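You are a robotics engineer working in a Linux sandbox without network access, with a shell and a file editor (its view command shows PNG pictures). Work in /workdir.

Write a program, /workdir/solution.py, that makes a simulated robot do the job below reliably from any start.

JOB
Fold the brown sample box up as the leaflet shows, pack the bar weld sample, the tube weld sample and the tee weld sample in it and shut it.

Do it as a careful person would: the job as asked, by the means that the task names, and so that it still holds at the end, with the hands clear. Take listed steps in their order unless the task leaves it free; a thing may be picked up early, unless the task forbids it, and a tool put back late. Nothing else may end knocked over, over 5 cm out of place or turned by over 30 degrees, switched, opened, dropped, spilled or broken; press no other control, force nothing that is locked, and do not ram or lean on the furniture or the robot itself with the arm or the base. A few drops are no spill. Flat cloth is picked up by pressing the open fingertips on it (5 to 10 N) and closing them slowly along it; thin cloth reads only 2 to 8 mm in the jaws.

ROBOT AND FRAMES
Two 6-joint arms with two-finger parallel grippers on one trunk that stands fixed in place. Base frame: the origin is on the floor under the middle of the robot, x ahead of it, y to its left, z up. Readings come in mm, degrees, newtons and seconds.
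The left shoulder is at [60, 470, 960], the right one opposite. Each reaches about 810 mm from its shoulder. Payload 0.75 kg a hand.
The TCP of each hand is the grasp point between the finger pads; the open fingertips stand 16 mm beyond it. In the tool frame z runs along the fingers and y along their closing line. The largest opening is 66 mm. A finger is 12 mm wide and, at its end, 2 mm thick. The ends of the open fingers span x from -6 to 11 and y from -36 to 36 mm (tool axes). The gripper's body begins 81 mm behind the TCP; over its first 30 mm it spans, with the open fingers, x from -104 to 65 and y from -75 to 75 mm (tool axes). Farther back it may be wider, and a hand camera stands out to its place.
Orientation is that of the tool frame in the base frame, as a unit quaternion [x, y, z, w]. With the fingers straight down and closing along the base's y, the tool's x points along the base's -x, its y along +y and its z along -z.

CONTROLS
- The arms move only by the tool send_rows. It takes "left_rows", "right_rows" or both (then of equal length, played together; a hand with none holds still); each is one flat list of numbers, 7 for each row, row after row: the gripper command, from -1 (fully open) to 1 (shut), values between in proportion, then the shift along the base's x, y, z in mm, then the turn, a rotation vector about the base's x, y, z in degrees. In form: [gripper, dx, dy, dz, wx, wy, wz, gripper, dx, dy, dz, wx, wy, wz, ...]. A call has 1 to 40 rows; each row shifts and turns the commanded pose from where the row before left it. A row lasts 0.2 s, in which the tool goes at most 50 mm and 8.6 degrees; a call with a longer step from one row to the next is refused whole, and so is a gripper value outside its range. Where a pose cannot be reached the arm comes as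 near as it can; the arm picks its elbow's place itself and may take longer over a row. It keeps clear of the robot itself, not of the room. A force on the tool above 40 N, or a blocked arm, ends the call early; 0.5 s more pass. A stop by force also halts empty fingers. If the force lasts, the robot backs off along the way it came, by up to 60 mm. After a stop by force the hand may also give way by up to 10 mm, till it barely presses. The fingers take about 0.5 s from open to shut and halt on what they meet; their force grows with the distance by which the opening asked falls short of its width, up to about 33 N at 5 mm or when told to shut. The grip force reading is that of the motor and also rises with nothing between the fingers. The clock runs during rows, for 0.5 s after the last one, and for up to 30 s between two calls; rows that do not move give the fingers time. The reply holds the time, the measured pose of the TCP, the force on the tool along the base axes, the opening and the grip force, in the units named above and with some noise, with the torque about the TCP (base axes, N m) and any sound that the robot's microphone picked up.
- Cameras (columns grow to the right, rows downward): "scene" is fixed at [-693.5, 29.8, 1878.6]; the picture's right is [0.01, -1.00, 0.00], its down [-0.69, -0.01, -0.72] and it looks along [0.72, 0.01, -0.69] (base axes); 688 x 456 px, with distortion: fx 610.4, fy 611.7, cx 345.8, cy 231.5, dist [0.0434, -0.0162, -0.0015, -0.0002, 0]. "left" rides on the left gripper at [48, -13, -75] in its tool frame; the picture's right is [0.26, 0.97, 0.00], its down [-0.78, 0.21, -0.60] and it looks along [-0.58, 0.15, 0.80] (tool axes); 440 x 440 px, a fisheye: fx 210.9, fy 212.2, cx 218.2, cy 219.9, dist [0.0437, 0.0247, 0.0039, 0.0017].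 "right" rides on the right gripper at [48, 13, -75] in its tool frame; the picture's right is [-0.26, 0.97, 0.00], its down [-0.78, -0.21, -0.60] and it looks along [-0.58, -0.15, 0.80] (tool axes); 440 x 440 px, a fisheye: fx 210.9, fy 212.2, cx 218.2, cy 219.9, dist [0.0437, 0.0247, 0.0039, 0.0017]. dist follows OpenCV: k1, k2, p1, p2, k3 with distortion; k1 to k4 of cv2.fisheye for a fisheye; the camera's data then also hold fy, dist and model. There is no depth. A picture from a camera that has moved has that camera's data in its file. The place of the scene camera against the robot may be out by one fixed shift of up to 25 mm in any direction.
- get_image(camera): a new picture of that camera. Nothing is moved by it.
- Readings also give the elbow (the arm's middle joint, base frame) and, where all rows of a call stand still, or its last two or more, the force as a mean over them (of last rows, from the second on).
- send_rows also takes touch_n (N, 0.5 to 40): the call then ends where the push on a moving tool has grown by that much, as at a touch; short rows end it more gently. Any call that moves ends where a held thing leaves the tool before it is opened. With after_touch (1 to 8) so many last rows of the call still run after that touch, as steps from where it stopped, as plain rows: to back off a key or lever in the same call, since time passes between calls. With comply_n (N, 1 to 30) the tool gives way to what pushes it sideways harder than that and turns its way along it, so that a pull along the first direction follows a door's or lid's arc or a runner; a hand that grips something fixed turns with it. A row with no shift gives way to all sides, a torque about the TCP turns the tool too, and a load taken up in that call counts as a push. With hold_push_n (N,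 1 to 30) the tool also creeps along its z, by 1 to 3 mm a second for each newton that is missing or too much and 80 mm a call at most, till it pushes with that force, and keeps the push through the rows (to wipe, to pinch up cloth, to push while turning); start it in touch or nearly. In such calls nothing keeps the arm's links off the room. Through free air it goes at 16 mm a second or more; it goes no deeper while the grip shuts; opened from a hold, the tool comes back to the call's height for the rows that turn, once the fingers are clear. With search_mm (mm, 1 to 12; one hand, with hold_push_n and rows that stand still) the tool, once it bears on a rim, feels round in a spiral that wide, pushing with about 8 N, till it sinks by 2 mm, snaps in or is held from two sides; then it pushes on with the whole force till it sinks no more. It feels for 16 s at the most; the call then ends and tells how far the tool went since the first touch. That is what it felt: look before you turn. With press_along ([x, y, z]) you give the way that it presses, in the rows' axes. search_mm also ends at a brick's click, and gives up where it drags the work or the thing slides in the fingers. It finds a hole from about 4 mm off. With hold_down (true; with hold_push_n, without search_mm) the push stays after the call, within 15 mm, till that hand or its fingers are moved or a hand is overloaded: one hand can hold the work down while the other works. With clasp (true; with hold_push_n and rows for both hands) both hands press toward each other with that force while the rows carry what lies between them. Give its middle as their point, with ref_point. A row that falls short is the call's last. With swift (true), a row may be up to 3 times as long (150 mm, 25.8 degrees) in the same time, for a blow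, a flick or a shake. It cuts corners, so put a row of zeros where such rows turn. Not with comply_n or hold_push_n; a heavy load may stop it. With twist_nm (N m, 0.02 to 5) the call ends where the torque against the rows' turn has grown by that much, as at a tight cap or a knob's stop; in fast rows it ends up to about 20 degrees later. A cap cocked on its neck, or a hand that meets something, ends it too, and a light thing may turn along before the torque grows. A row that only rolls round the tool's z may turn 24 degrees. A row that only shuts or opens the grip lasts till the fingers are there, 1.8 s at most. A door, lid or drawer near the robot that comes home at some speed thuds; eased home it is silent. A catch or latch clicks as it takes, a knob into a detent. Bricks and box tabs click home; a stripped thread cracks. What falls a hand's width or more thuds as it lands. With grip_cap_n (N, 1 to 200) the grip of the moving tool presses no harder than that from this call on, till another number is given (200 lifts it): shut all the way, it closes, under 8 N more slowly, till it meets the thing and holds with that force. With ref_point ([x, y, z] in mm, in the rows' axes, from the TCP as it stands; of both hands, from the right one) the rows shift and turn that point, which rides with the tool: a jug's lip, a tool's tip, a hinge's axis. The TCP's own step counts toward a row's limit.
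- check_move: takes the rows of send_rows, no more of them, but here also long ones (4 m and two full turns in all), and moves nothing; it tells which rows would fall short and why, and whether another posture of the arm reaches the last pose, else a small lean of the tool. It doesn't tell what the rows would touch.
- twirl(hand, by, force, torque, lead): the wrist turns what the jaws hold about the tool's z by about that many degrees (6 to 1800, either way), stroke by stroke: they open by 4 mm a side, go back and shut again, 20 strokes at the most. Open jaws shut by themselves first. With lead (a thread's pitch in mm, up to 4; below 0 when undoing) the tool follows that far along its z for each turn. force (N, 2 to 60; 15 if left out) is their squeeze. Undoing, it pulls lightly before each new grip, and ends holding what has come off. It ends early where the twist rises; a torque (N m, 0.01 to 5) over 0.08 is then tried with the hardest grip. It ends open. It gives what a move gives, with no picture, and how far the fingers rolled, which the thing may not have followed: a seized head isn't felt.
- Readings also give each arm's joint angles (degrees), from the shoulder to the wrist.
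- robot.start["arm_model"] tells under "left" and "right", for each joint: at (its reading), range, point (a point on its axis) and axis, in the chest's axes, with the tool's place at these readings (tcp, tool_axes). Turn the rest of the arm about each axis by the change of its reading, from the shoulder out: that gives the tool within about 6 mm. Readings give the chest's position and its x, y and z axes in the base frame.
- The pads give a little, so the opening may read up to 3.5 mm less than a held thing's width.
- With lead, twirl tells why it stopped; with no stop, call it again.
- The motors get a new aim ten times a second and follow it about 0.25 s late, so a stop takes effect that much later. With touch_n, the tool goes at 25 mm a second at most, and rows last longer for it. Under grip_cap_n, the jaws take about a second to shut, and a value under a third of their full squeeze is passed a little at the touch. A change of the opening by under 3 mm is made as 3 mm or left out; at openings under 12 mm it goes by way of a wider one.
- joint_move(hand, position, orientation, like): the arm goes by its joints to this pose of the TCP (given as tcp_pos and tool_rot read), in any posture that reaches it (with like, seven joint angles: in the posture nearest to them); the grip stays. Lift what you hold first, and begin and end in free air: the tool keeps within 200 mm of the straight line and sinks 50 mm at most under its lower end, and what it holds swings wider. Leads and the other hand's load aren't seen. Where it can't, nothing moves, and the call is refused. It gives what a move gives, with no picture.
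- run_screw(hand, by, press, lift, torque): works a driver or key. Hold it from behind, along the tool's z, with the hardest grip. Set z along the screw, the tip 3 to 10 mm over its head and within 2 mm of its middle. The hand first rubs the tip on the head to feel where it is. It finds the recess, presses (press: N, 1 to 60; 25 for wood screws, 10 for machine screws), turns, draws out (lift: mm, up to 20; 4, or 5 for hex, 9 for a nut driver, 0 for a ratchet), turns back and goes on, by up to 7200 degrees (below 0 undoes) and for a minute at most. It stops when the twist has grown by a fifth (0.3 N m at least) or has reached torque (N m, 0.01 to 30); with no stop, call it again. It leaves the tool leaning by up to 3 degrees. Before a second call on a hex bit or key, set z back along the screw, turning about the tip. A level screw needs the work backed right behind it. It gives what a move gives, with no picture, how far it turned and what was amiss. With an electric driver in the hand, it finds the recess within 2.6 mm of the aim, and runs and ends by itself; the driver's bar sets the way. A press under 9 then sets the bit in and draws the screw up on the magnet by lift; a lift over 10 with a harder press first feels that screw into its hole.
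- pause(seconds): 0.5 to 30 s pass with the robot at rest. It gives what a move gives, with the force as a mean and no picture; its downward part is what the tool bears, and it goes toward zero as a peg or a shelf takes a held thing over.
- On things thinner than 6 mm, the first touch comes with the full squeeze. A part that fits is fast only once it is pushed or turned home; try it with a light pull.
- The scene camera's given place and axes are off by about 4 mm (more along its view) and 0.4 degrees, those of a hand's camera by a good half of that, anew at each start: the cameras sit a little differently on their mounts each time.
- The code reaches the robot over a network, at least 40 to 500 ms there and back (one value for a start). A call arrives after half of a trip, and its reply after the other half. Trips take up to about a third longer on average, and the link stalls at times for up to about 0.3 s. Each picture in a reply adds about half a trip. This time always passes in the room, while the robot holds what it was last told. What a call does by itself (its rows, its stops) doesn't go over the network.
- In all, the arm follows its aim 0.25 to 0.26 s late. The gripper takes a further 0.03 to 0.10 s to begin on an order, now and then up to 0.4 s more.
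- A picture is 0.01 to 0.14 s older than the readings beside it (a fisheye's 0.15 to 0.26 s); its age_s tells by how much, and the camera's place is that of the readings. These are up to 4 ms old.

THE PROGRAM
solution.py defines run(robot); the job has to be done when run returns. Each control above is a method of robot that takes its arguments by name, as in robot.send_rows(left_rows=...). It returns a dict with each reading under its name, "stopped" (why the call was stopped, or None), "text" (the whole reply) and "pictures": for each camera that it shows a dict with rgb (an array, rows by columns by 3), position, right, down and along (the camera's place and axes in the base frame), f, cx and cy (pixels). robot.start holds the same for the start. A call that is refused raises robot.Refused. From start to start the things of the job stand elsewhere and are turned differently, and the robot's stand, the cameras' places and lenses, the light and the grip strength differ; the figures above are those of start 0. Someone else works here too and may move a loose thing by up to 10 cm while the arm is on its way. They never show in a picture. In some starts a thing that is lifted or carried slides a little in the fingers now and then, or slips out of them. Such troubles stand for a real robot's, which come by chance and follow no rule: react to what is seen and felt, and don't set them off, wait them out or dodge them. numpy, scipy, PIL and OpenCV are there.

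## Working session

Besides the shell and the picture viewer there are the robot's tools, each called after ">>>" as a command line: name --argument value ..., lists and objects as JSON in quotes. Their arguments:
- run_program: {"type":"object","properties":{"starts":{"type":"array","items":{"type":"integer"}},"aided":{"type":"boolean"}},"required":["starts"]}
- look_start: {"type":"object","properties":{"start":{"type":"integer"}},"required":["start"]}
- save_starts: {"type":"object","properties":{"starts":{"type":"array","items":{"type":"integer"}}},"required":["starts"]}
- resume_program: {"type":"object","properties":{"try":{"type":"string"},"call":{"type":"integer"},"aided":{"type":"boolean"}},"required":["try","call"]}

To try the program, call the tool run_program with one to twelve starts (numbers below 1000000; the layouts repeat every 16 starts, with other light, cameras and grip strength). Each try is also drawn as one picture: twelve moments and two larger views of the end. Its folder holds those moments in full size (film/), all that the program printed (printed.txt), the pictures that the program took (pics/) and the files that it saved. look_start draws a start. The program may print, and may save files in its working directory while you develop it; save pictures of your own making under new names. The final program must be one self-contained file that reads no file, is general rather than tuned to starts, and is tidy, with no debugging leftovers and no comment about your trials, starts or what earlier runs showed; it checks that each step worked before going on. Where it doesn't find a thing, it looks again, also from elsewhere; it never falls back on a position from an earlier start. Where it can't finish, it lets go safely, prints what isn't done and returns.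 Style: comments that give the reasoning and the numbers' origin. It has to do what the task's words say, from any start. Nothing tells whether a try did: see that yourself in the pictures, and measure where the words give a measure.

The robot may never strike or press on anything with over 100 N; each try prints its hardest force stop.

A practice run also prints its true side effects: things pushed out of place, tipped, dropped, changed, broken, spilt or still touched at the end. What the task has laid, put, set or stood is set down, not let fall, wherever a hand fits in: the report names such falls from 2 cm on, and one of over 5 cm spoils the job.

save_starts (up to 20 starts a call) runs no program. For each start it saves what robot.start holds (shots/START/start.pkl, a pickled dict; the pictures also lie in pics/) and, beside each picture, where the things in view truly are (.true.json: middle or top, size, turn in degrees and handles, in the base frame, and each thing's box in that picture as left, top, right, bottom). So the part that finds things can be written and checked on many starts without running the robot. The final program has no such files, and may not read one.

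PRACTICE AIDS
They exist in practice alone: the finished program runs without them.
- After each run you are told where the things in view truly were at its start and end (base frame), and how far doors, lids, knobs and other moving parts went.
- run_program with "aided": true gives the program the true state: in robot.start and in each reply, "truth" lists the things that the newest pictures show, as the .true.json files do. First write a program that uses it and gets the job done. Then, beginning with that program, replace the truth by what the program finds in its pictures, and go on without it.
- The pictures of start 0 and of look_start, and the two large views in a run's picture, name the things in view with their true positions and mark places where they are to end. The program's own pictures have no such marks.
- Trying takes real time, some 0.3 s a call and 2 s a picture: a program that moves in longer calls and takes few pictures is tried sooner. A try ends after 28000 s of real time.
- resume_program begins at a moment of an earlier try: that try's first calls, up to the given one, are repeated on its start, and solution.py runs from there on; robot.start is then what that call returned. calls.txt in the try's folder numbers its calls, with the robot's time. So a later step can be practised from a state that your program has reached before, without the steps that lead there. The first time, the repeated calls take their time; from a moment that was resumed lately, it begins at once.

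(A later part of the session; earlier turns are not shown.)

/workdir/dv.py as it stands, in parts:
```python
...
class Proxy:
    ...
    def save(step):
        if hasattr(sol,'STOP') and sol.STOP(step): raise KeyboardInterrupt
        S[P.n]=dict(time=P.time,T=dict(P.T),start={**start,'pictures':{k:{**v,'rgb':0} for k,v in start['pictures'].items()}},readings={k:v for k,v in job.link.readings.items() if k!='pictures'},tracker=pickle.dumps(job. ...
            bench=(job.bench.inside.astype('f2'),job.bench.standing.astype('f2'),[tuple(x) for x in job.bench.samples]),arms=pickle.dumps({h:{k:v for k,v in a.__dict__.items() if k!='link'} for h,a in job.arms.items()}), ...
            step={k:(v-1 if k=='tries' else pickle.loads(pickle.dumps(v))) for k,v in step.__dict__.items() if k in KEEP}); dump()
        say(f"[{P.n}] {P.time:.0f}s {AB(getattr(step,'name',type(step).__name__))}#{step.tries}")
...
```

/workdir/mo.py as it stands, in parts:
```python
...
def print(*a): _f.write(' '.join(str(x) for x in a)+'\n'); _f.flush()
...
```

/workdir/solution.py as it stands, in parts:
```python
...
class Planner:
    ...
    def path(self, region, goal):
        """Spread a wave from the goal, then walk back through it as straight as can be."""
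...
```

```bash
cd /workdir && python - <<'E'
import tokenize
with open('solution.py','rb') as f:
    for tok in tokenize.tokenize(f.readline):
        if tok.type==tokenize.COMMENT: print(tok.start[0],tok.string)
E
```

```text
40 # ---------------------------------------------------------------- geometry
99 # Links as in robot.start["arm_model"].  The upper arm is bent by KINK.  Joints
100 # are heading, shoulder, elbow, roll, pitch and spin, for both arms alike.
103 # middle of the fingertips in the tool frame
105 # The joints' ranges less 5 degrees for their offsets.  Elbow and pitch also
106 # stay away from straight, where rows fall short or the forearm whips round.
109 # shift of the work that uses a degree up
161 # -------------------------------------------------------------------- arms
164 # by which a moderate grip reads less than the thing's width
165 # as grip_cap_n, this lifts the cap
167 # Where the fingertips are to be, their opening, and the force they are to exert.
170 # The joints are springs with friction.  Fitted to commands and readings, in
171 # degrees: the lag from friction, its growth and the sag per N m of the arm's
172 # own weight, and the give per N m of a push.
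221 # true less read joint angles; the tracker sets them
222 # the way each joint last moved, -1 to 1
223 # what trim() has added to the commands
224 # mm by which the bench feels higher than it looks
279 # Friction opposes the last motion, or the push when that is meant to be firm.
339 # Under a push the command lies some mm beyond the hand, so a slight shortfall does no harm.
343 # Any stop resets the commanded poses of both hands.
345 # Card that rolls or slides between the jaws counts as lost; go on.
366 # Friction reads as up to 10 N upward; with more, a fingertip stands on something and would wedge.
369 # A joint that fell short is told to go further; one that overshot only has to turn back.
376 # ----------------------------------------------------------------- the box
378 # thickness; the hinges lie in its middle
380 # Panels of the flat blank, measured in pictures of it: name, parent, a point of
381 # the hinge, the way the panel extends from there, and its outline.  An angle is
382 # positive when the panel has been folded up and inward.
463 # Points where the card's outline shows from some eye.  along follows the edge,
464 # away leaves the card at right angles to the line of sight, and on_bench tells
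465 # the edges that have no other panel behind them.
510 # The cut edge has two rims; the outline is the one where exactly one of
511 # the adjoining surfaces faces the eye.
517 # Look 0.012 rad (2.5 pixels) past the edge for other card.
523 # ------------------------------------------------------------------ seeing
525 # in log(red / blue) the card lies this far above grey, and the bench below
550 # A line of sight has left the fingers at their tips, or 30 mm behind their middle.
570 # Take out the camera's colour cast: roughly by the dark grey fingers, then by card and bench.
575 # kind is 1 on card, -1 on the blue bench, and 0 on what is grey or too dark to tell.
629 # Card in front of card shows only by its shading; 15 % counts as a clear step.
647 # The tracker's state: per arm six joint offsets and six mount errors, then the
648 # box's x, y, z (the bench top) and yaw, then the crease angles.
653 # a work bench's; only the first guess
655 # Spreads to begin with, from the stated 2 to 6 degrees at the hand and 2 mm at the mount.
657 # What differs from picture to picture: the camera's pose, and a bias of all edges in pixels.
672 # ways the last action may have left the creases
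673 # creases that can no longer move
733 # Turning about the middle of the view keeps turn and shift apart.
773 # Every unknown moves the edge points by a twist, so one product gives the slopes.
861 # The blank is nearly alike at both ends, so the other way round is tried too.
870 # --------------------------------------------------------------- the bench
873 # the robot's own, as check_move reports them
874 # keep the hands off the trunk and the arms' bases
875 # keeps card off the column under the platform
876 # of the leaflet on its stand; its face leans back by 20 degrees
877 # the tallest sample lies 20 high
879 # A sample lying flat: its middle, the heading of its long axis, and its size.
915 # Card and bench blend to grey in a thin line; the hands and their shadows are dark.
917 # Only over its footprint does a sample block the sight both low down and higher up.
928 # A sliver of the floor beyond the bench's edge has more grey along half its rim.
933 # as of an evenly filled rectangle
961 # The bench is convex: it is the hull of the blue that hangs together with the blank.
962 # Its blue sides and legs show beyond its edge, but at other places in each view.
964 # A thing that stands there hides its footing from every view; samples are too small to count.
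984 # the face toward the robot
1067 # Card that lies flat passes under the platform, which is 35 mm above the bench.
1075 # Balls that enclose a hand, from the fingertips: three to a finger (these move
1076 # with the opening), the rail's ends, motor, camera, camera mount and wrist.
1093 # ---------------------------------------------------------------- planning
1095 # mm of margin worth moving the box for: a step shoves it by about that much
1096 # mm that a hand may be short of its margin while it only carries the box
1097 # between the hands' balls; at this the robot lets them work side by side
1163 # A need lists the options for a step; an option has one way for each hand that takes part.
1187 # a degree, and a new grip, in mm of travel
1188 # mm that the card may cut a corner by between two places
1190 # round its centre of mass
1200 # The box may go wherever it is clear, or on its way out of a tight spot.
1218 # For each place, how many grips it takes to get there, and the margin of the last.
1238 # Work back from the last need over a sample of the places.  Costs are in mm of travel.
1275 # ------------------------------------------------------------- hands on card
1344 # even if the move is cut short, the box has come as far as the hand
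1354 # Card reads about 2 mm between the pads, empty jaws 0.
1377 # Once the lid stands up, the gripper's body clears it only at the front.
1394 # as the arm sets off, its friction adds up to 25 N to the reading
1407 # ---------------------------------------------------------- hands on samples
1409 # above the tee's flange, and well down the flat bar's side
1410 # 9 mm to spare on each side of the widest sample
1411 # a carried sample, which reaches 45 mm from the fingertips, clears the walls
1412 # the middle of where both hands can work on the box
1419 # From 170 mm back the camera takes the sample in past the fingertips.
1425 # From afar, a patch of floor by the bench's edge can pass for one more sample.
1462 # the thinnest part, the tee's web, reads over 3
1477 # Far from the box, on which the arms are calibrated, the bench's height has to be felt.
1558 # leaves the tips well on it
1572 # Among the easy ways, the one with the camera on the upper side sees the sample best.
1585 # Within 580 mm of a shoulder the hand can take a sample whichever way it lies.
1599 # Aimed at the tee's flange, the springy arm presses harder on the taller samples.
1611 # ---------------------------------------------------------------- the steps
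1644 # On a flat panel the pinning tip slides if the squeeze is much over half the press.
1645 # Pushing inward, by less than the bench's friction holds, takes load off it.
1651 # The outer tip is to be on the bench and the inner one, with most of the load, on the card.
1675 # The outer tip tends to stay put on the bench, so closing draws the hand outward.
1689 # the inner tip was not down on the card
1693 # a tip has slipped: the outer one, or the inner
1698 # A leaning tip that is pressed into the crease sticks there; unloaded and set upright it comes free.
1708 # of the grip; the rest of the panel must clear the jaws when bent over
1709 # lean at which the hand's body still clears the far wall
1710 # a peak that leaves a side steep enough to turn the box by
1715 # from this angle on the outer finger fits under the edge
1729 # Past the steepest lean the panel turns on between the jaws and pries them apart.
1731 # Pressing down keeps the box from sliding away under the crease's spring.
1758 # should this grip miss, raise the panel further first
1771 # A side's ears meet the bench while it is bent over, and stay splayed by this much.
1779 # The outer tip must not slip up the inner wall, which would only fold over.
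1792 # The inner wall's top edge overhangs its foot, so the hand comes down farther out.
1854 # lays the lower finger's sloping back level
1924 # one for each tab
1929 # A light pinch that is pushed down slides on the front wall and drags the inner one along.
1934 # the robot stops at 40 N
1973 # three layers of card
1992 # the tabs hold even so, and the box can be shut
2002 # From 25 N on the wall top comes level.  Pressed straight down, the box needs no holding.
2004 # the robot stops at 40 N
2007 # else the fingers are not on the wall
2019 # What may come of a try.  An open lid comes first, so that the hands keep clear of it.
2038 # The fingers lie on the wall's top, which is 10 mm wide, and leave the flap's way behind it free.
2049 # In the end the jaws slant by only 24 degrees to the lid, so that in closing the
2050 # inner tip meets the flap's face.  From 35 on they would squeeze it edge to edge.
2053 # A finger that leans over the lid meets its far edge before its tip does.
2058 # The flap's spring takes some 4 N, under which the lid gives 4 mm till its wings bear on the ears.
2075 # the wings are past the ears; the lid covers the walls by which the box is moved
2079 # a lid that is not held by its flap springs open meanwhile
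2092 # keeps the gripper's body off the lid
2113 # the press also holds the box, should the holder's fingertips have caught in the wall's top
2145 # A lid that is 8 degrees ajar adds a twenty-fifth to the box's picture, a flap left outside more.
2153 # leave a finger's room beside the widest sample, 36 mm
2158 # where they lie along the tray's x
2251 # ------------------------------------------------------------------ the job
2255 # fingertips at this height pass over the leaflet's stand
2256 # from here a hand's camera takes in the whole blank
2266 # Between them these views, from both hands, cover the bench as far as the arms reach.
2280 # the hand that last worked at the box
2281 # mm of margin asked for on top, after a move has fallen short
2282 # close views that did not fit, since an action last went through
2284 # joint angles of the latest looks
2286 # within a stage the order is free
2289 # The inner wall must stand about upright for the jaws to span it and the front wall.
2290 # Only in the middle do the fingers pass between the ears.
2293 # A wing that is 3 degrees short of upright lands on the side's top edge.  The flap is left
2294 # to spring outward, for its rubbing on the inner wall is what keeps the lid shut.
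2298 # those still to do
2300 # Moving
2337 # back the way it came, out of the tight spot
2355 # Empty jaws stay shut: in opening, a finger could dig into the card that it lies on.
2364 # Looking
2386 # A crease in doubt is measured only where its panel would move across the line of sight.
2417 # perhaps other creases have changed than were meant to
2431 # after two fresh looks at the box, it is the close view that misleads
2486 # Running the steps
2527 # Options are listed by preference; an equally safe earlier one wins.
2540 # A sample that has been lost sight of might be swept off the bench.
2563 # Let the others of its stage go first, and make do with a little less margin.
```

```bash
cd /workdir && for r in runs/083_start*; do echo "== $r"; cat $r/printed.txt | cut -c1-170; grep -c -i "thud\|left the tool\|slid" $r/calls.txt; done; head -5 runs/083_start127/calls.txt | cut -c1-300
```

```text
== runs/083_start117
The box is folded, packed and shut.
0
== runs/083_start120
The box is folded, packed and shut.
0
== runs/083_start122
The box is folded, packed and shut.
0
== runs/083_start125
To pack the three weld samples: the sample is not where it was seen; looking again.
To pack the three weld samples: the sample is not where it was seen; looking again.
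The box is folded, packed and shut.
0
== runs/083_start127
To roll the inner wall over and latch it: stopped in row 2 (right hand): the force on the tool passed its limit at 40 N (the readings are from after the stop); the comman
To roll the inner wall over and latch it: the walls did not come together; looking again.
To roll the inner wall over and latch it: the walls did not come together; looking again.
To roll the inner wall over and latch it: the walls did not come together; looking again.
The box is folded, packed and shut.
0
== runs/083_start128
The box is folded, packed and shut.
0
== runs/083_start129
To pack the three weld samples: the sample is not where it was seen; looking again.
The box is folded, packed and shut.
0
== runs/083_start130
To roll the inner wall over and latch it: stopped in row 16 (left hand): the force on the tool passed its limit at 40 N (the readings are from after the stop); the comman
The box is folded, packed and shut.
0
== runs/083_start131
The box is folded, packed and shut.
0
== runs/083_start132
To pack the three weld samples: the sample is not where it was seen; looking again.
The box is folded, packed and shut.
0
== runs/083_start134
To turn in the left front ear: stopped in row 3 (left hand): the force on the tool passed its limit at 40 N (the readings are from after the stop); the commanded pose is 
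To roll the inner wall over and latch it: stopped in row 16 (left hand): the force on the tool passed its limit at 51 N (the readings are from after the stop); the comman
The box is folded, packed and shut.
0
== runs/083_start135
To turn in the right front ear: the sample is not where it was seen; looking again.
The box is folded, packed and shut.
0
1 1.0 s joint_move
2 2.2 s send_rows
3 3.3 s joint_move
4 4.7 s send_rows
5 6.8 s send_rows
```

```bash
cd /workdir && sed -n 1920,2015p solution.py && python - <<'E'
import glob,os
from PIL import Image
out=Image.new('RGB',(1800,1200))
for k,s in enumerate((127,134)):
    r=f'runs/083_start{s}'
    pics=sorted(glob.glob(r+'/pics/*.png'),key=lambda f:int(os.path.basename(f).split('_')[0]))
    num=[int(os.path.basename(f).split('_')[0]) for f in pics]
    gaps=[i for i in range(len(num)-1) if num[i+1]-num[i]>14]
    sel=[pics[gaps[-1]],pics[-2],pics[-1]]
    print(sel)
    for j,p in enumerate(sel):
        out.paste(Image.open(p).convert('RGB').crop((70,0,370,300)).resize((600,600),Image.LANCZOS),(600*j,600*k))
out.save('v/b.png')
E
```

```text
        clicks = self.job.link.clicks
        self.press_home(pusher, pincher, clicks)
        pusher.play(self.top(62), backed(self.top(75), 50))
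        pincher.let_go(34, 65)
        if self.job.link.clicks >= clicks + 2:  # one for each tab
            self.job.tracker.assume(self.LATCHED, 2)

    def press_home(self, pusher, pincher, clicks):
        pusher.play(self.top(56), least=2)
        # A light pinch that is pushed down slides on the front wall and drags the inner one along.
        for squeeze, drag_down in ((8, 10), (12, 16), (15, 21)):
            pinch = self.PINCH._replace(push=-drag_down * Z)
            pincher.play(pinch, least=3, cap=squeeze)
            for force in (15, 25, 30, 33):
                if force > -pusher.arm.push[2] and pusher.arm.force() < 33:  # the robot stops at 40 N
                    pusher.play(self.top(53, force), least=3, firm=True, rest=1)
            self.job.link.wait(6)
            pincher.play(pinch._replace(gap=16), least=3, rest=2, cap=FULL_GRIP)
            if self.job.link.clicks > clicks:
                break


class BendBack(Step):
    """Crease the back wall by tipping the finished tray over it, the lid lying on the bench.

    The hand takes the front wall where an ear fills it; a side wall would swivel between the pads.
    """

    PEAK = 88

    def __init__(self, job):
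        super().__init__(job, "fold up the back wall", "back wall")
        swept = Shape(dict.fromkeys(HINGES, 0) | {"back wall": 20}).cloud()[FACE_POINTS[:, 1] > FLOOR_Y]
        grips = [Pose(vec(x, 3.5 - 2 * FLOOR_Y, 21), turn(Y, pitch) @ tool_axes(-Z, Y), 32)
                 for pitch in (0, -25, 25) for x in (-48, 48)]
        self.need = alone(way for grip in grips for way in ways(
            [backed(grip, 60), grip] + [self.tipped(grip, self.PEAK * t) for t in steps(3)], FLOOR_Y * Y, cloud=swept))

    @staticmethod
    def tipped(grip, angle):
        return moved(lifted(grip, -CARD / 2 * Z), CARD / 2 * Z, turn(-X, angle))._replace(gap=0)

    def done(self):
        return self.angle("back wall") > 25

    def needs(self):
        return [self.need]

    def act(self):
        hand, = self.job.arrange(self.need)
        grip = hand.way.keys[1]
        hand.come(hand.way.keys[0], grip)
        hand.play(self.tipped(grip, 0), least=3)
        if not 5 < hand.arm.opening() < 14:  # three layers of card
            raise Setback("the jaws did not get the front wall")
        self.job.tracker.expect({"back wall": 35}, {"back wall": 10}, nudged=["lid"])
        hand.play(*(self.tipped(grip, self.PEAK * t) for t in steps(20)))
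        self.job.link.wait(5)
        hand.play(*(self.tipped(grip, self.PEAK * (1 - t)) for t in steps(20)))
        hand.let_go(26, 60)


class Seat(Step):
    """Press the inner wall right down again; the grip that tips the tray draws it up by a millimetre."""

    def __init__(self, job):
        super().__init__(job, "press the inner wall down")
        keys = [backed(Latch.top(68), 45), Latch.top(53)]
        self.need = alone(way for along in (0, -50, 50) for way in ways(keys, *crease_frame("front wall", along)))
        self.pressed = False

    def done(self):
        return self.pressed or self.tries == 2  # the tabs hold even so, and the box can be shut

    def needs(self):
        return [self.need]

    def act(self):
        hand, = self.job.arrange(self.need)
        above, top = hand.way.keys
        hand.come(above, Latch.top(66), check=False)
        hand.play(Latch.top(56), least=2)
        # From 25 N on the wall top comes level.  Pressed straight down, the box needs no holding.
        for force in (15, 22, 26):
            if hand.arm.force() < 31:  # the robot stops at 40 N
                hand.play(top._replace(push=-force * Z), least=3, firm=True, rest=1)
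        self.job.link.wait(4)
        self.pressed = abs(hand.arm.error()[2]) < 12  # else the fingers are not on the wall
        hand.play(Latch.top(62), backed(Latch.top(75), 50))


class Shut(Step):
    """Push the lid over from behind while the other hand holds the box down by its front wall.

    The outer finger does the pushing; near the end the inner one draws the flap
    in, so that it passes behind the front wall.  The wings follow their slope.
['runs/083_start127/pics/752_right.png', 'runs/083_start127/pics/771_left.png', 'runs/083_start127/pics/773_left.png']
['runs/083_start134/pics/655_left.png', 'runs/083_start134/pics/675_left.png', 'runs/083_start134/pics/677_left.png']
```

View /workdir/v/b.png

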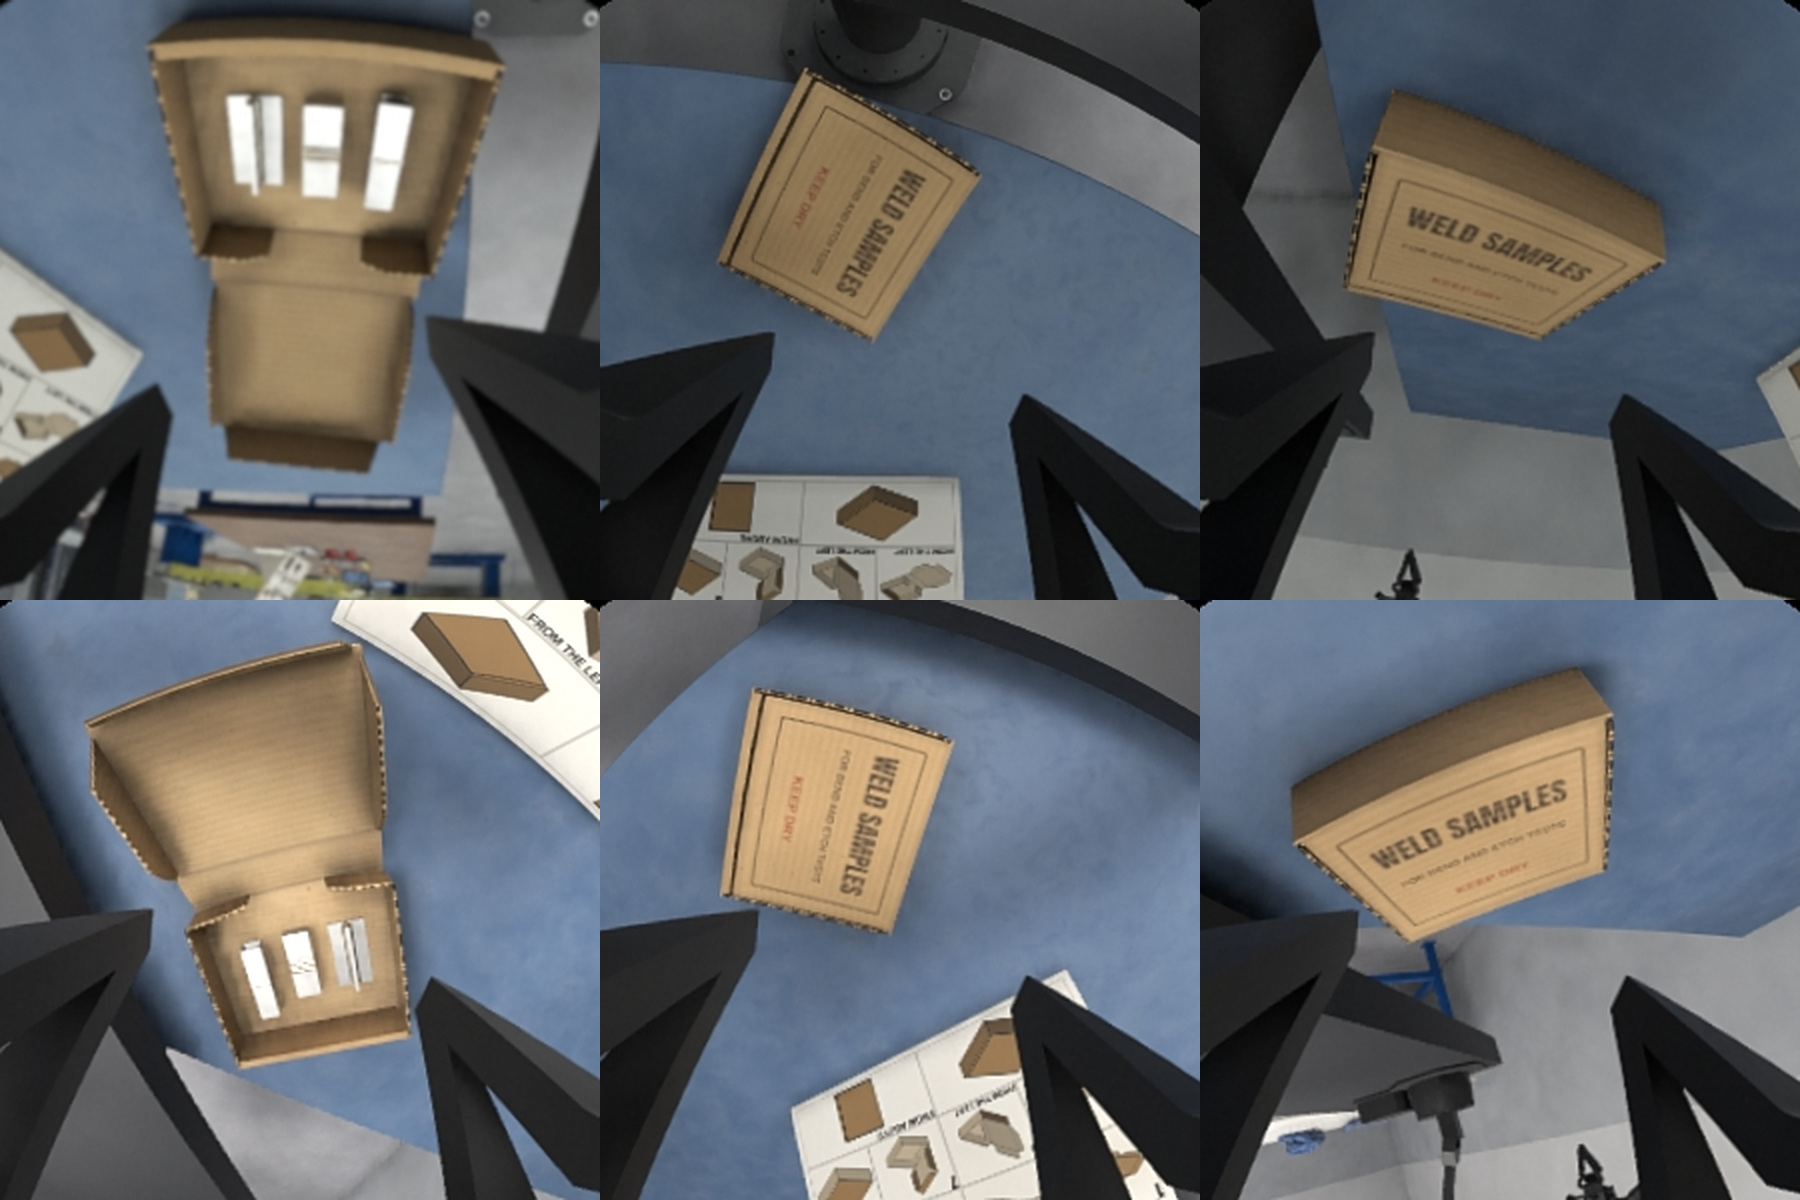

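View /workdir/runs/083_start127/film.png

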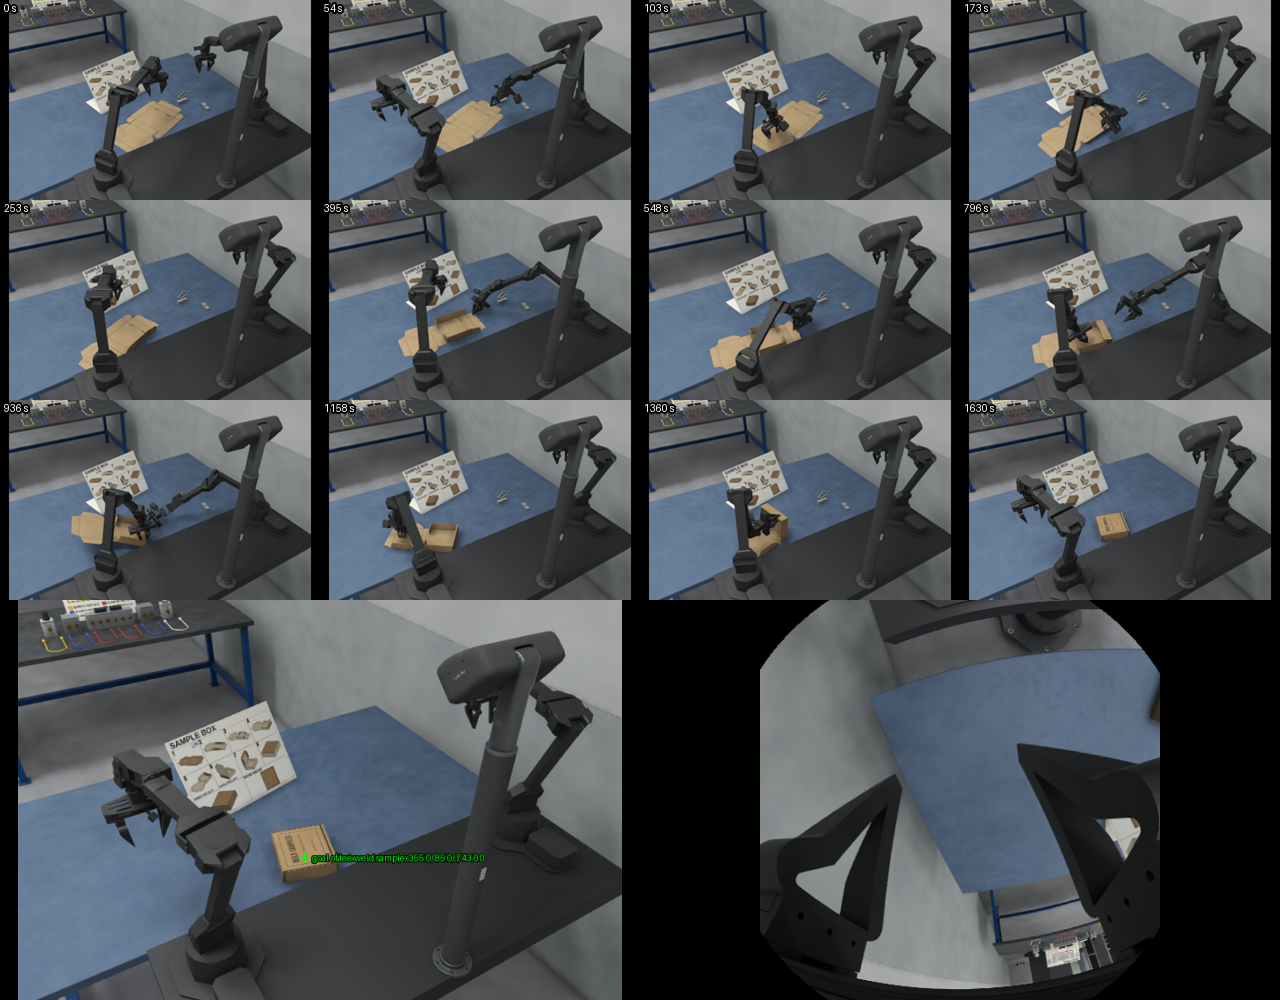

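```bash
cd /workdir && cmp solution.py old/sol_083.py && echo "solution.py is the tested file"; for r in runs/0[5-8]*_start*; do if [ -f $r/solution.py ] && [ $(wc -l < $r/solution.py) -gt 1500 ]; then echo "$r $(tail -1 $r/printed.txt | cut -c1-130)"; fi; done | grep -v "^runs/083" | awk '{split($1,a,"[/_]"); k=a[2]; $1=""; c[k" |"$0]++} END{for(x in c) print c[x], x}' | sort -k2
```

```text
solution.py is the tested file
12 073 | The box is folded, packed and shut.
2 075 | Stopped: the lid has sprung open, and its wings would now jam on the ears. Not done: shut the lid.
10 075 | The box is folded, packed and shut.
1 082 | Stopped: the box cannot be brought within reach. Not done: pack the three weld samples; shut the lid.
11 082 | The box is folded, packed and shut.
```

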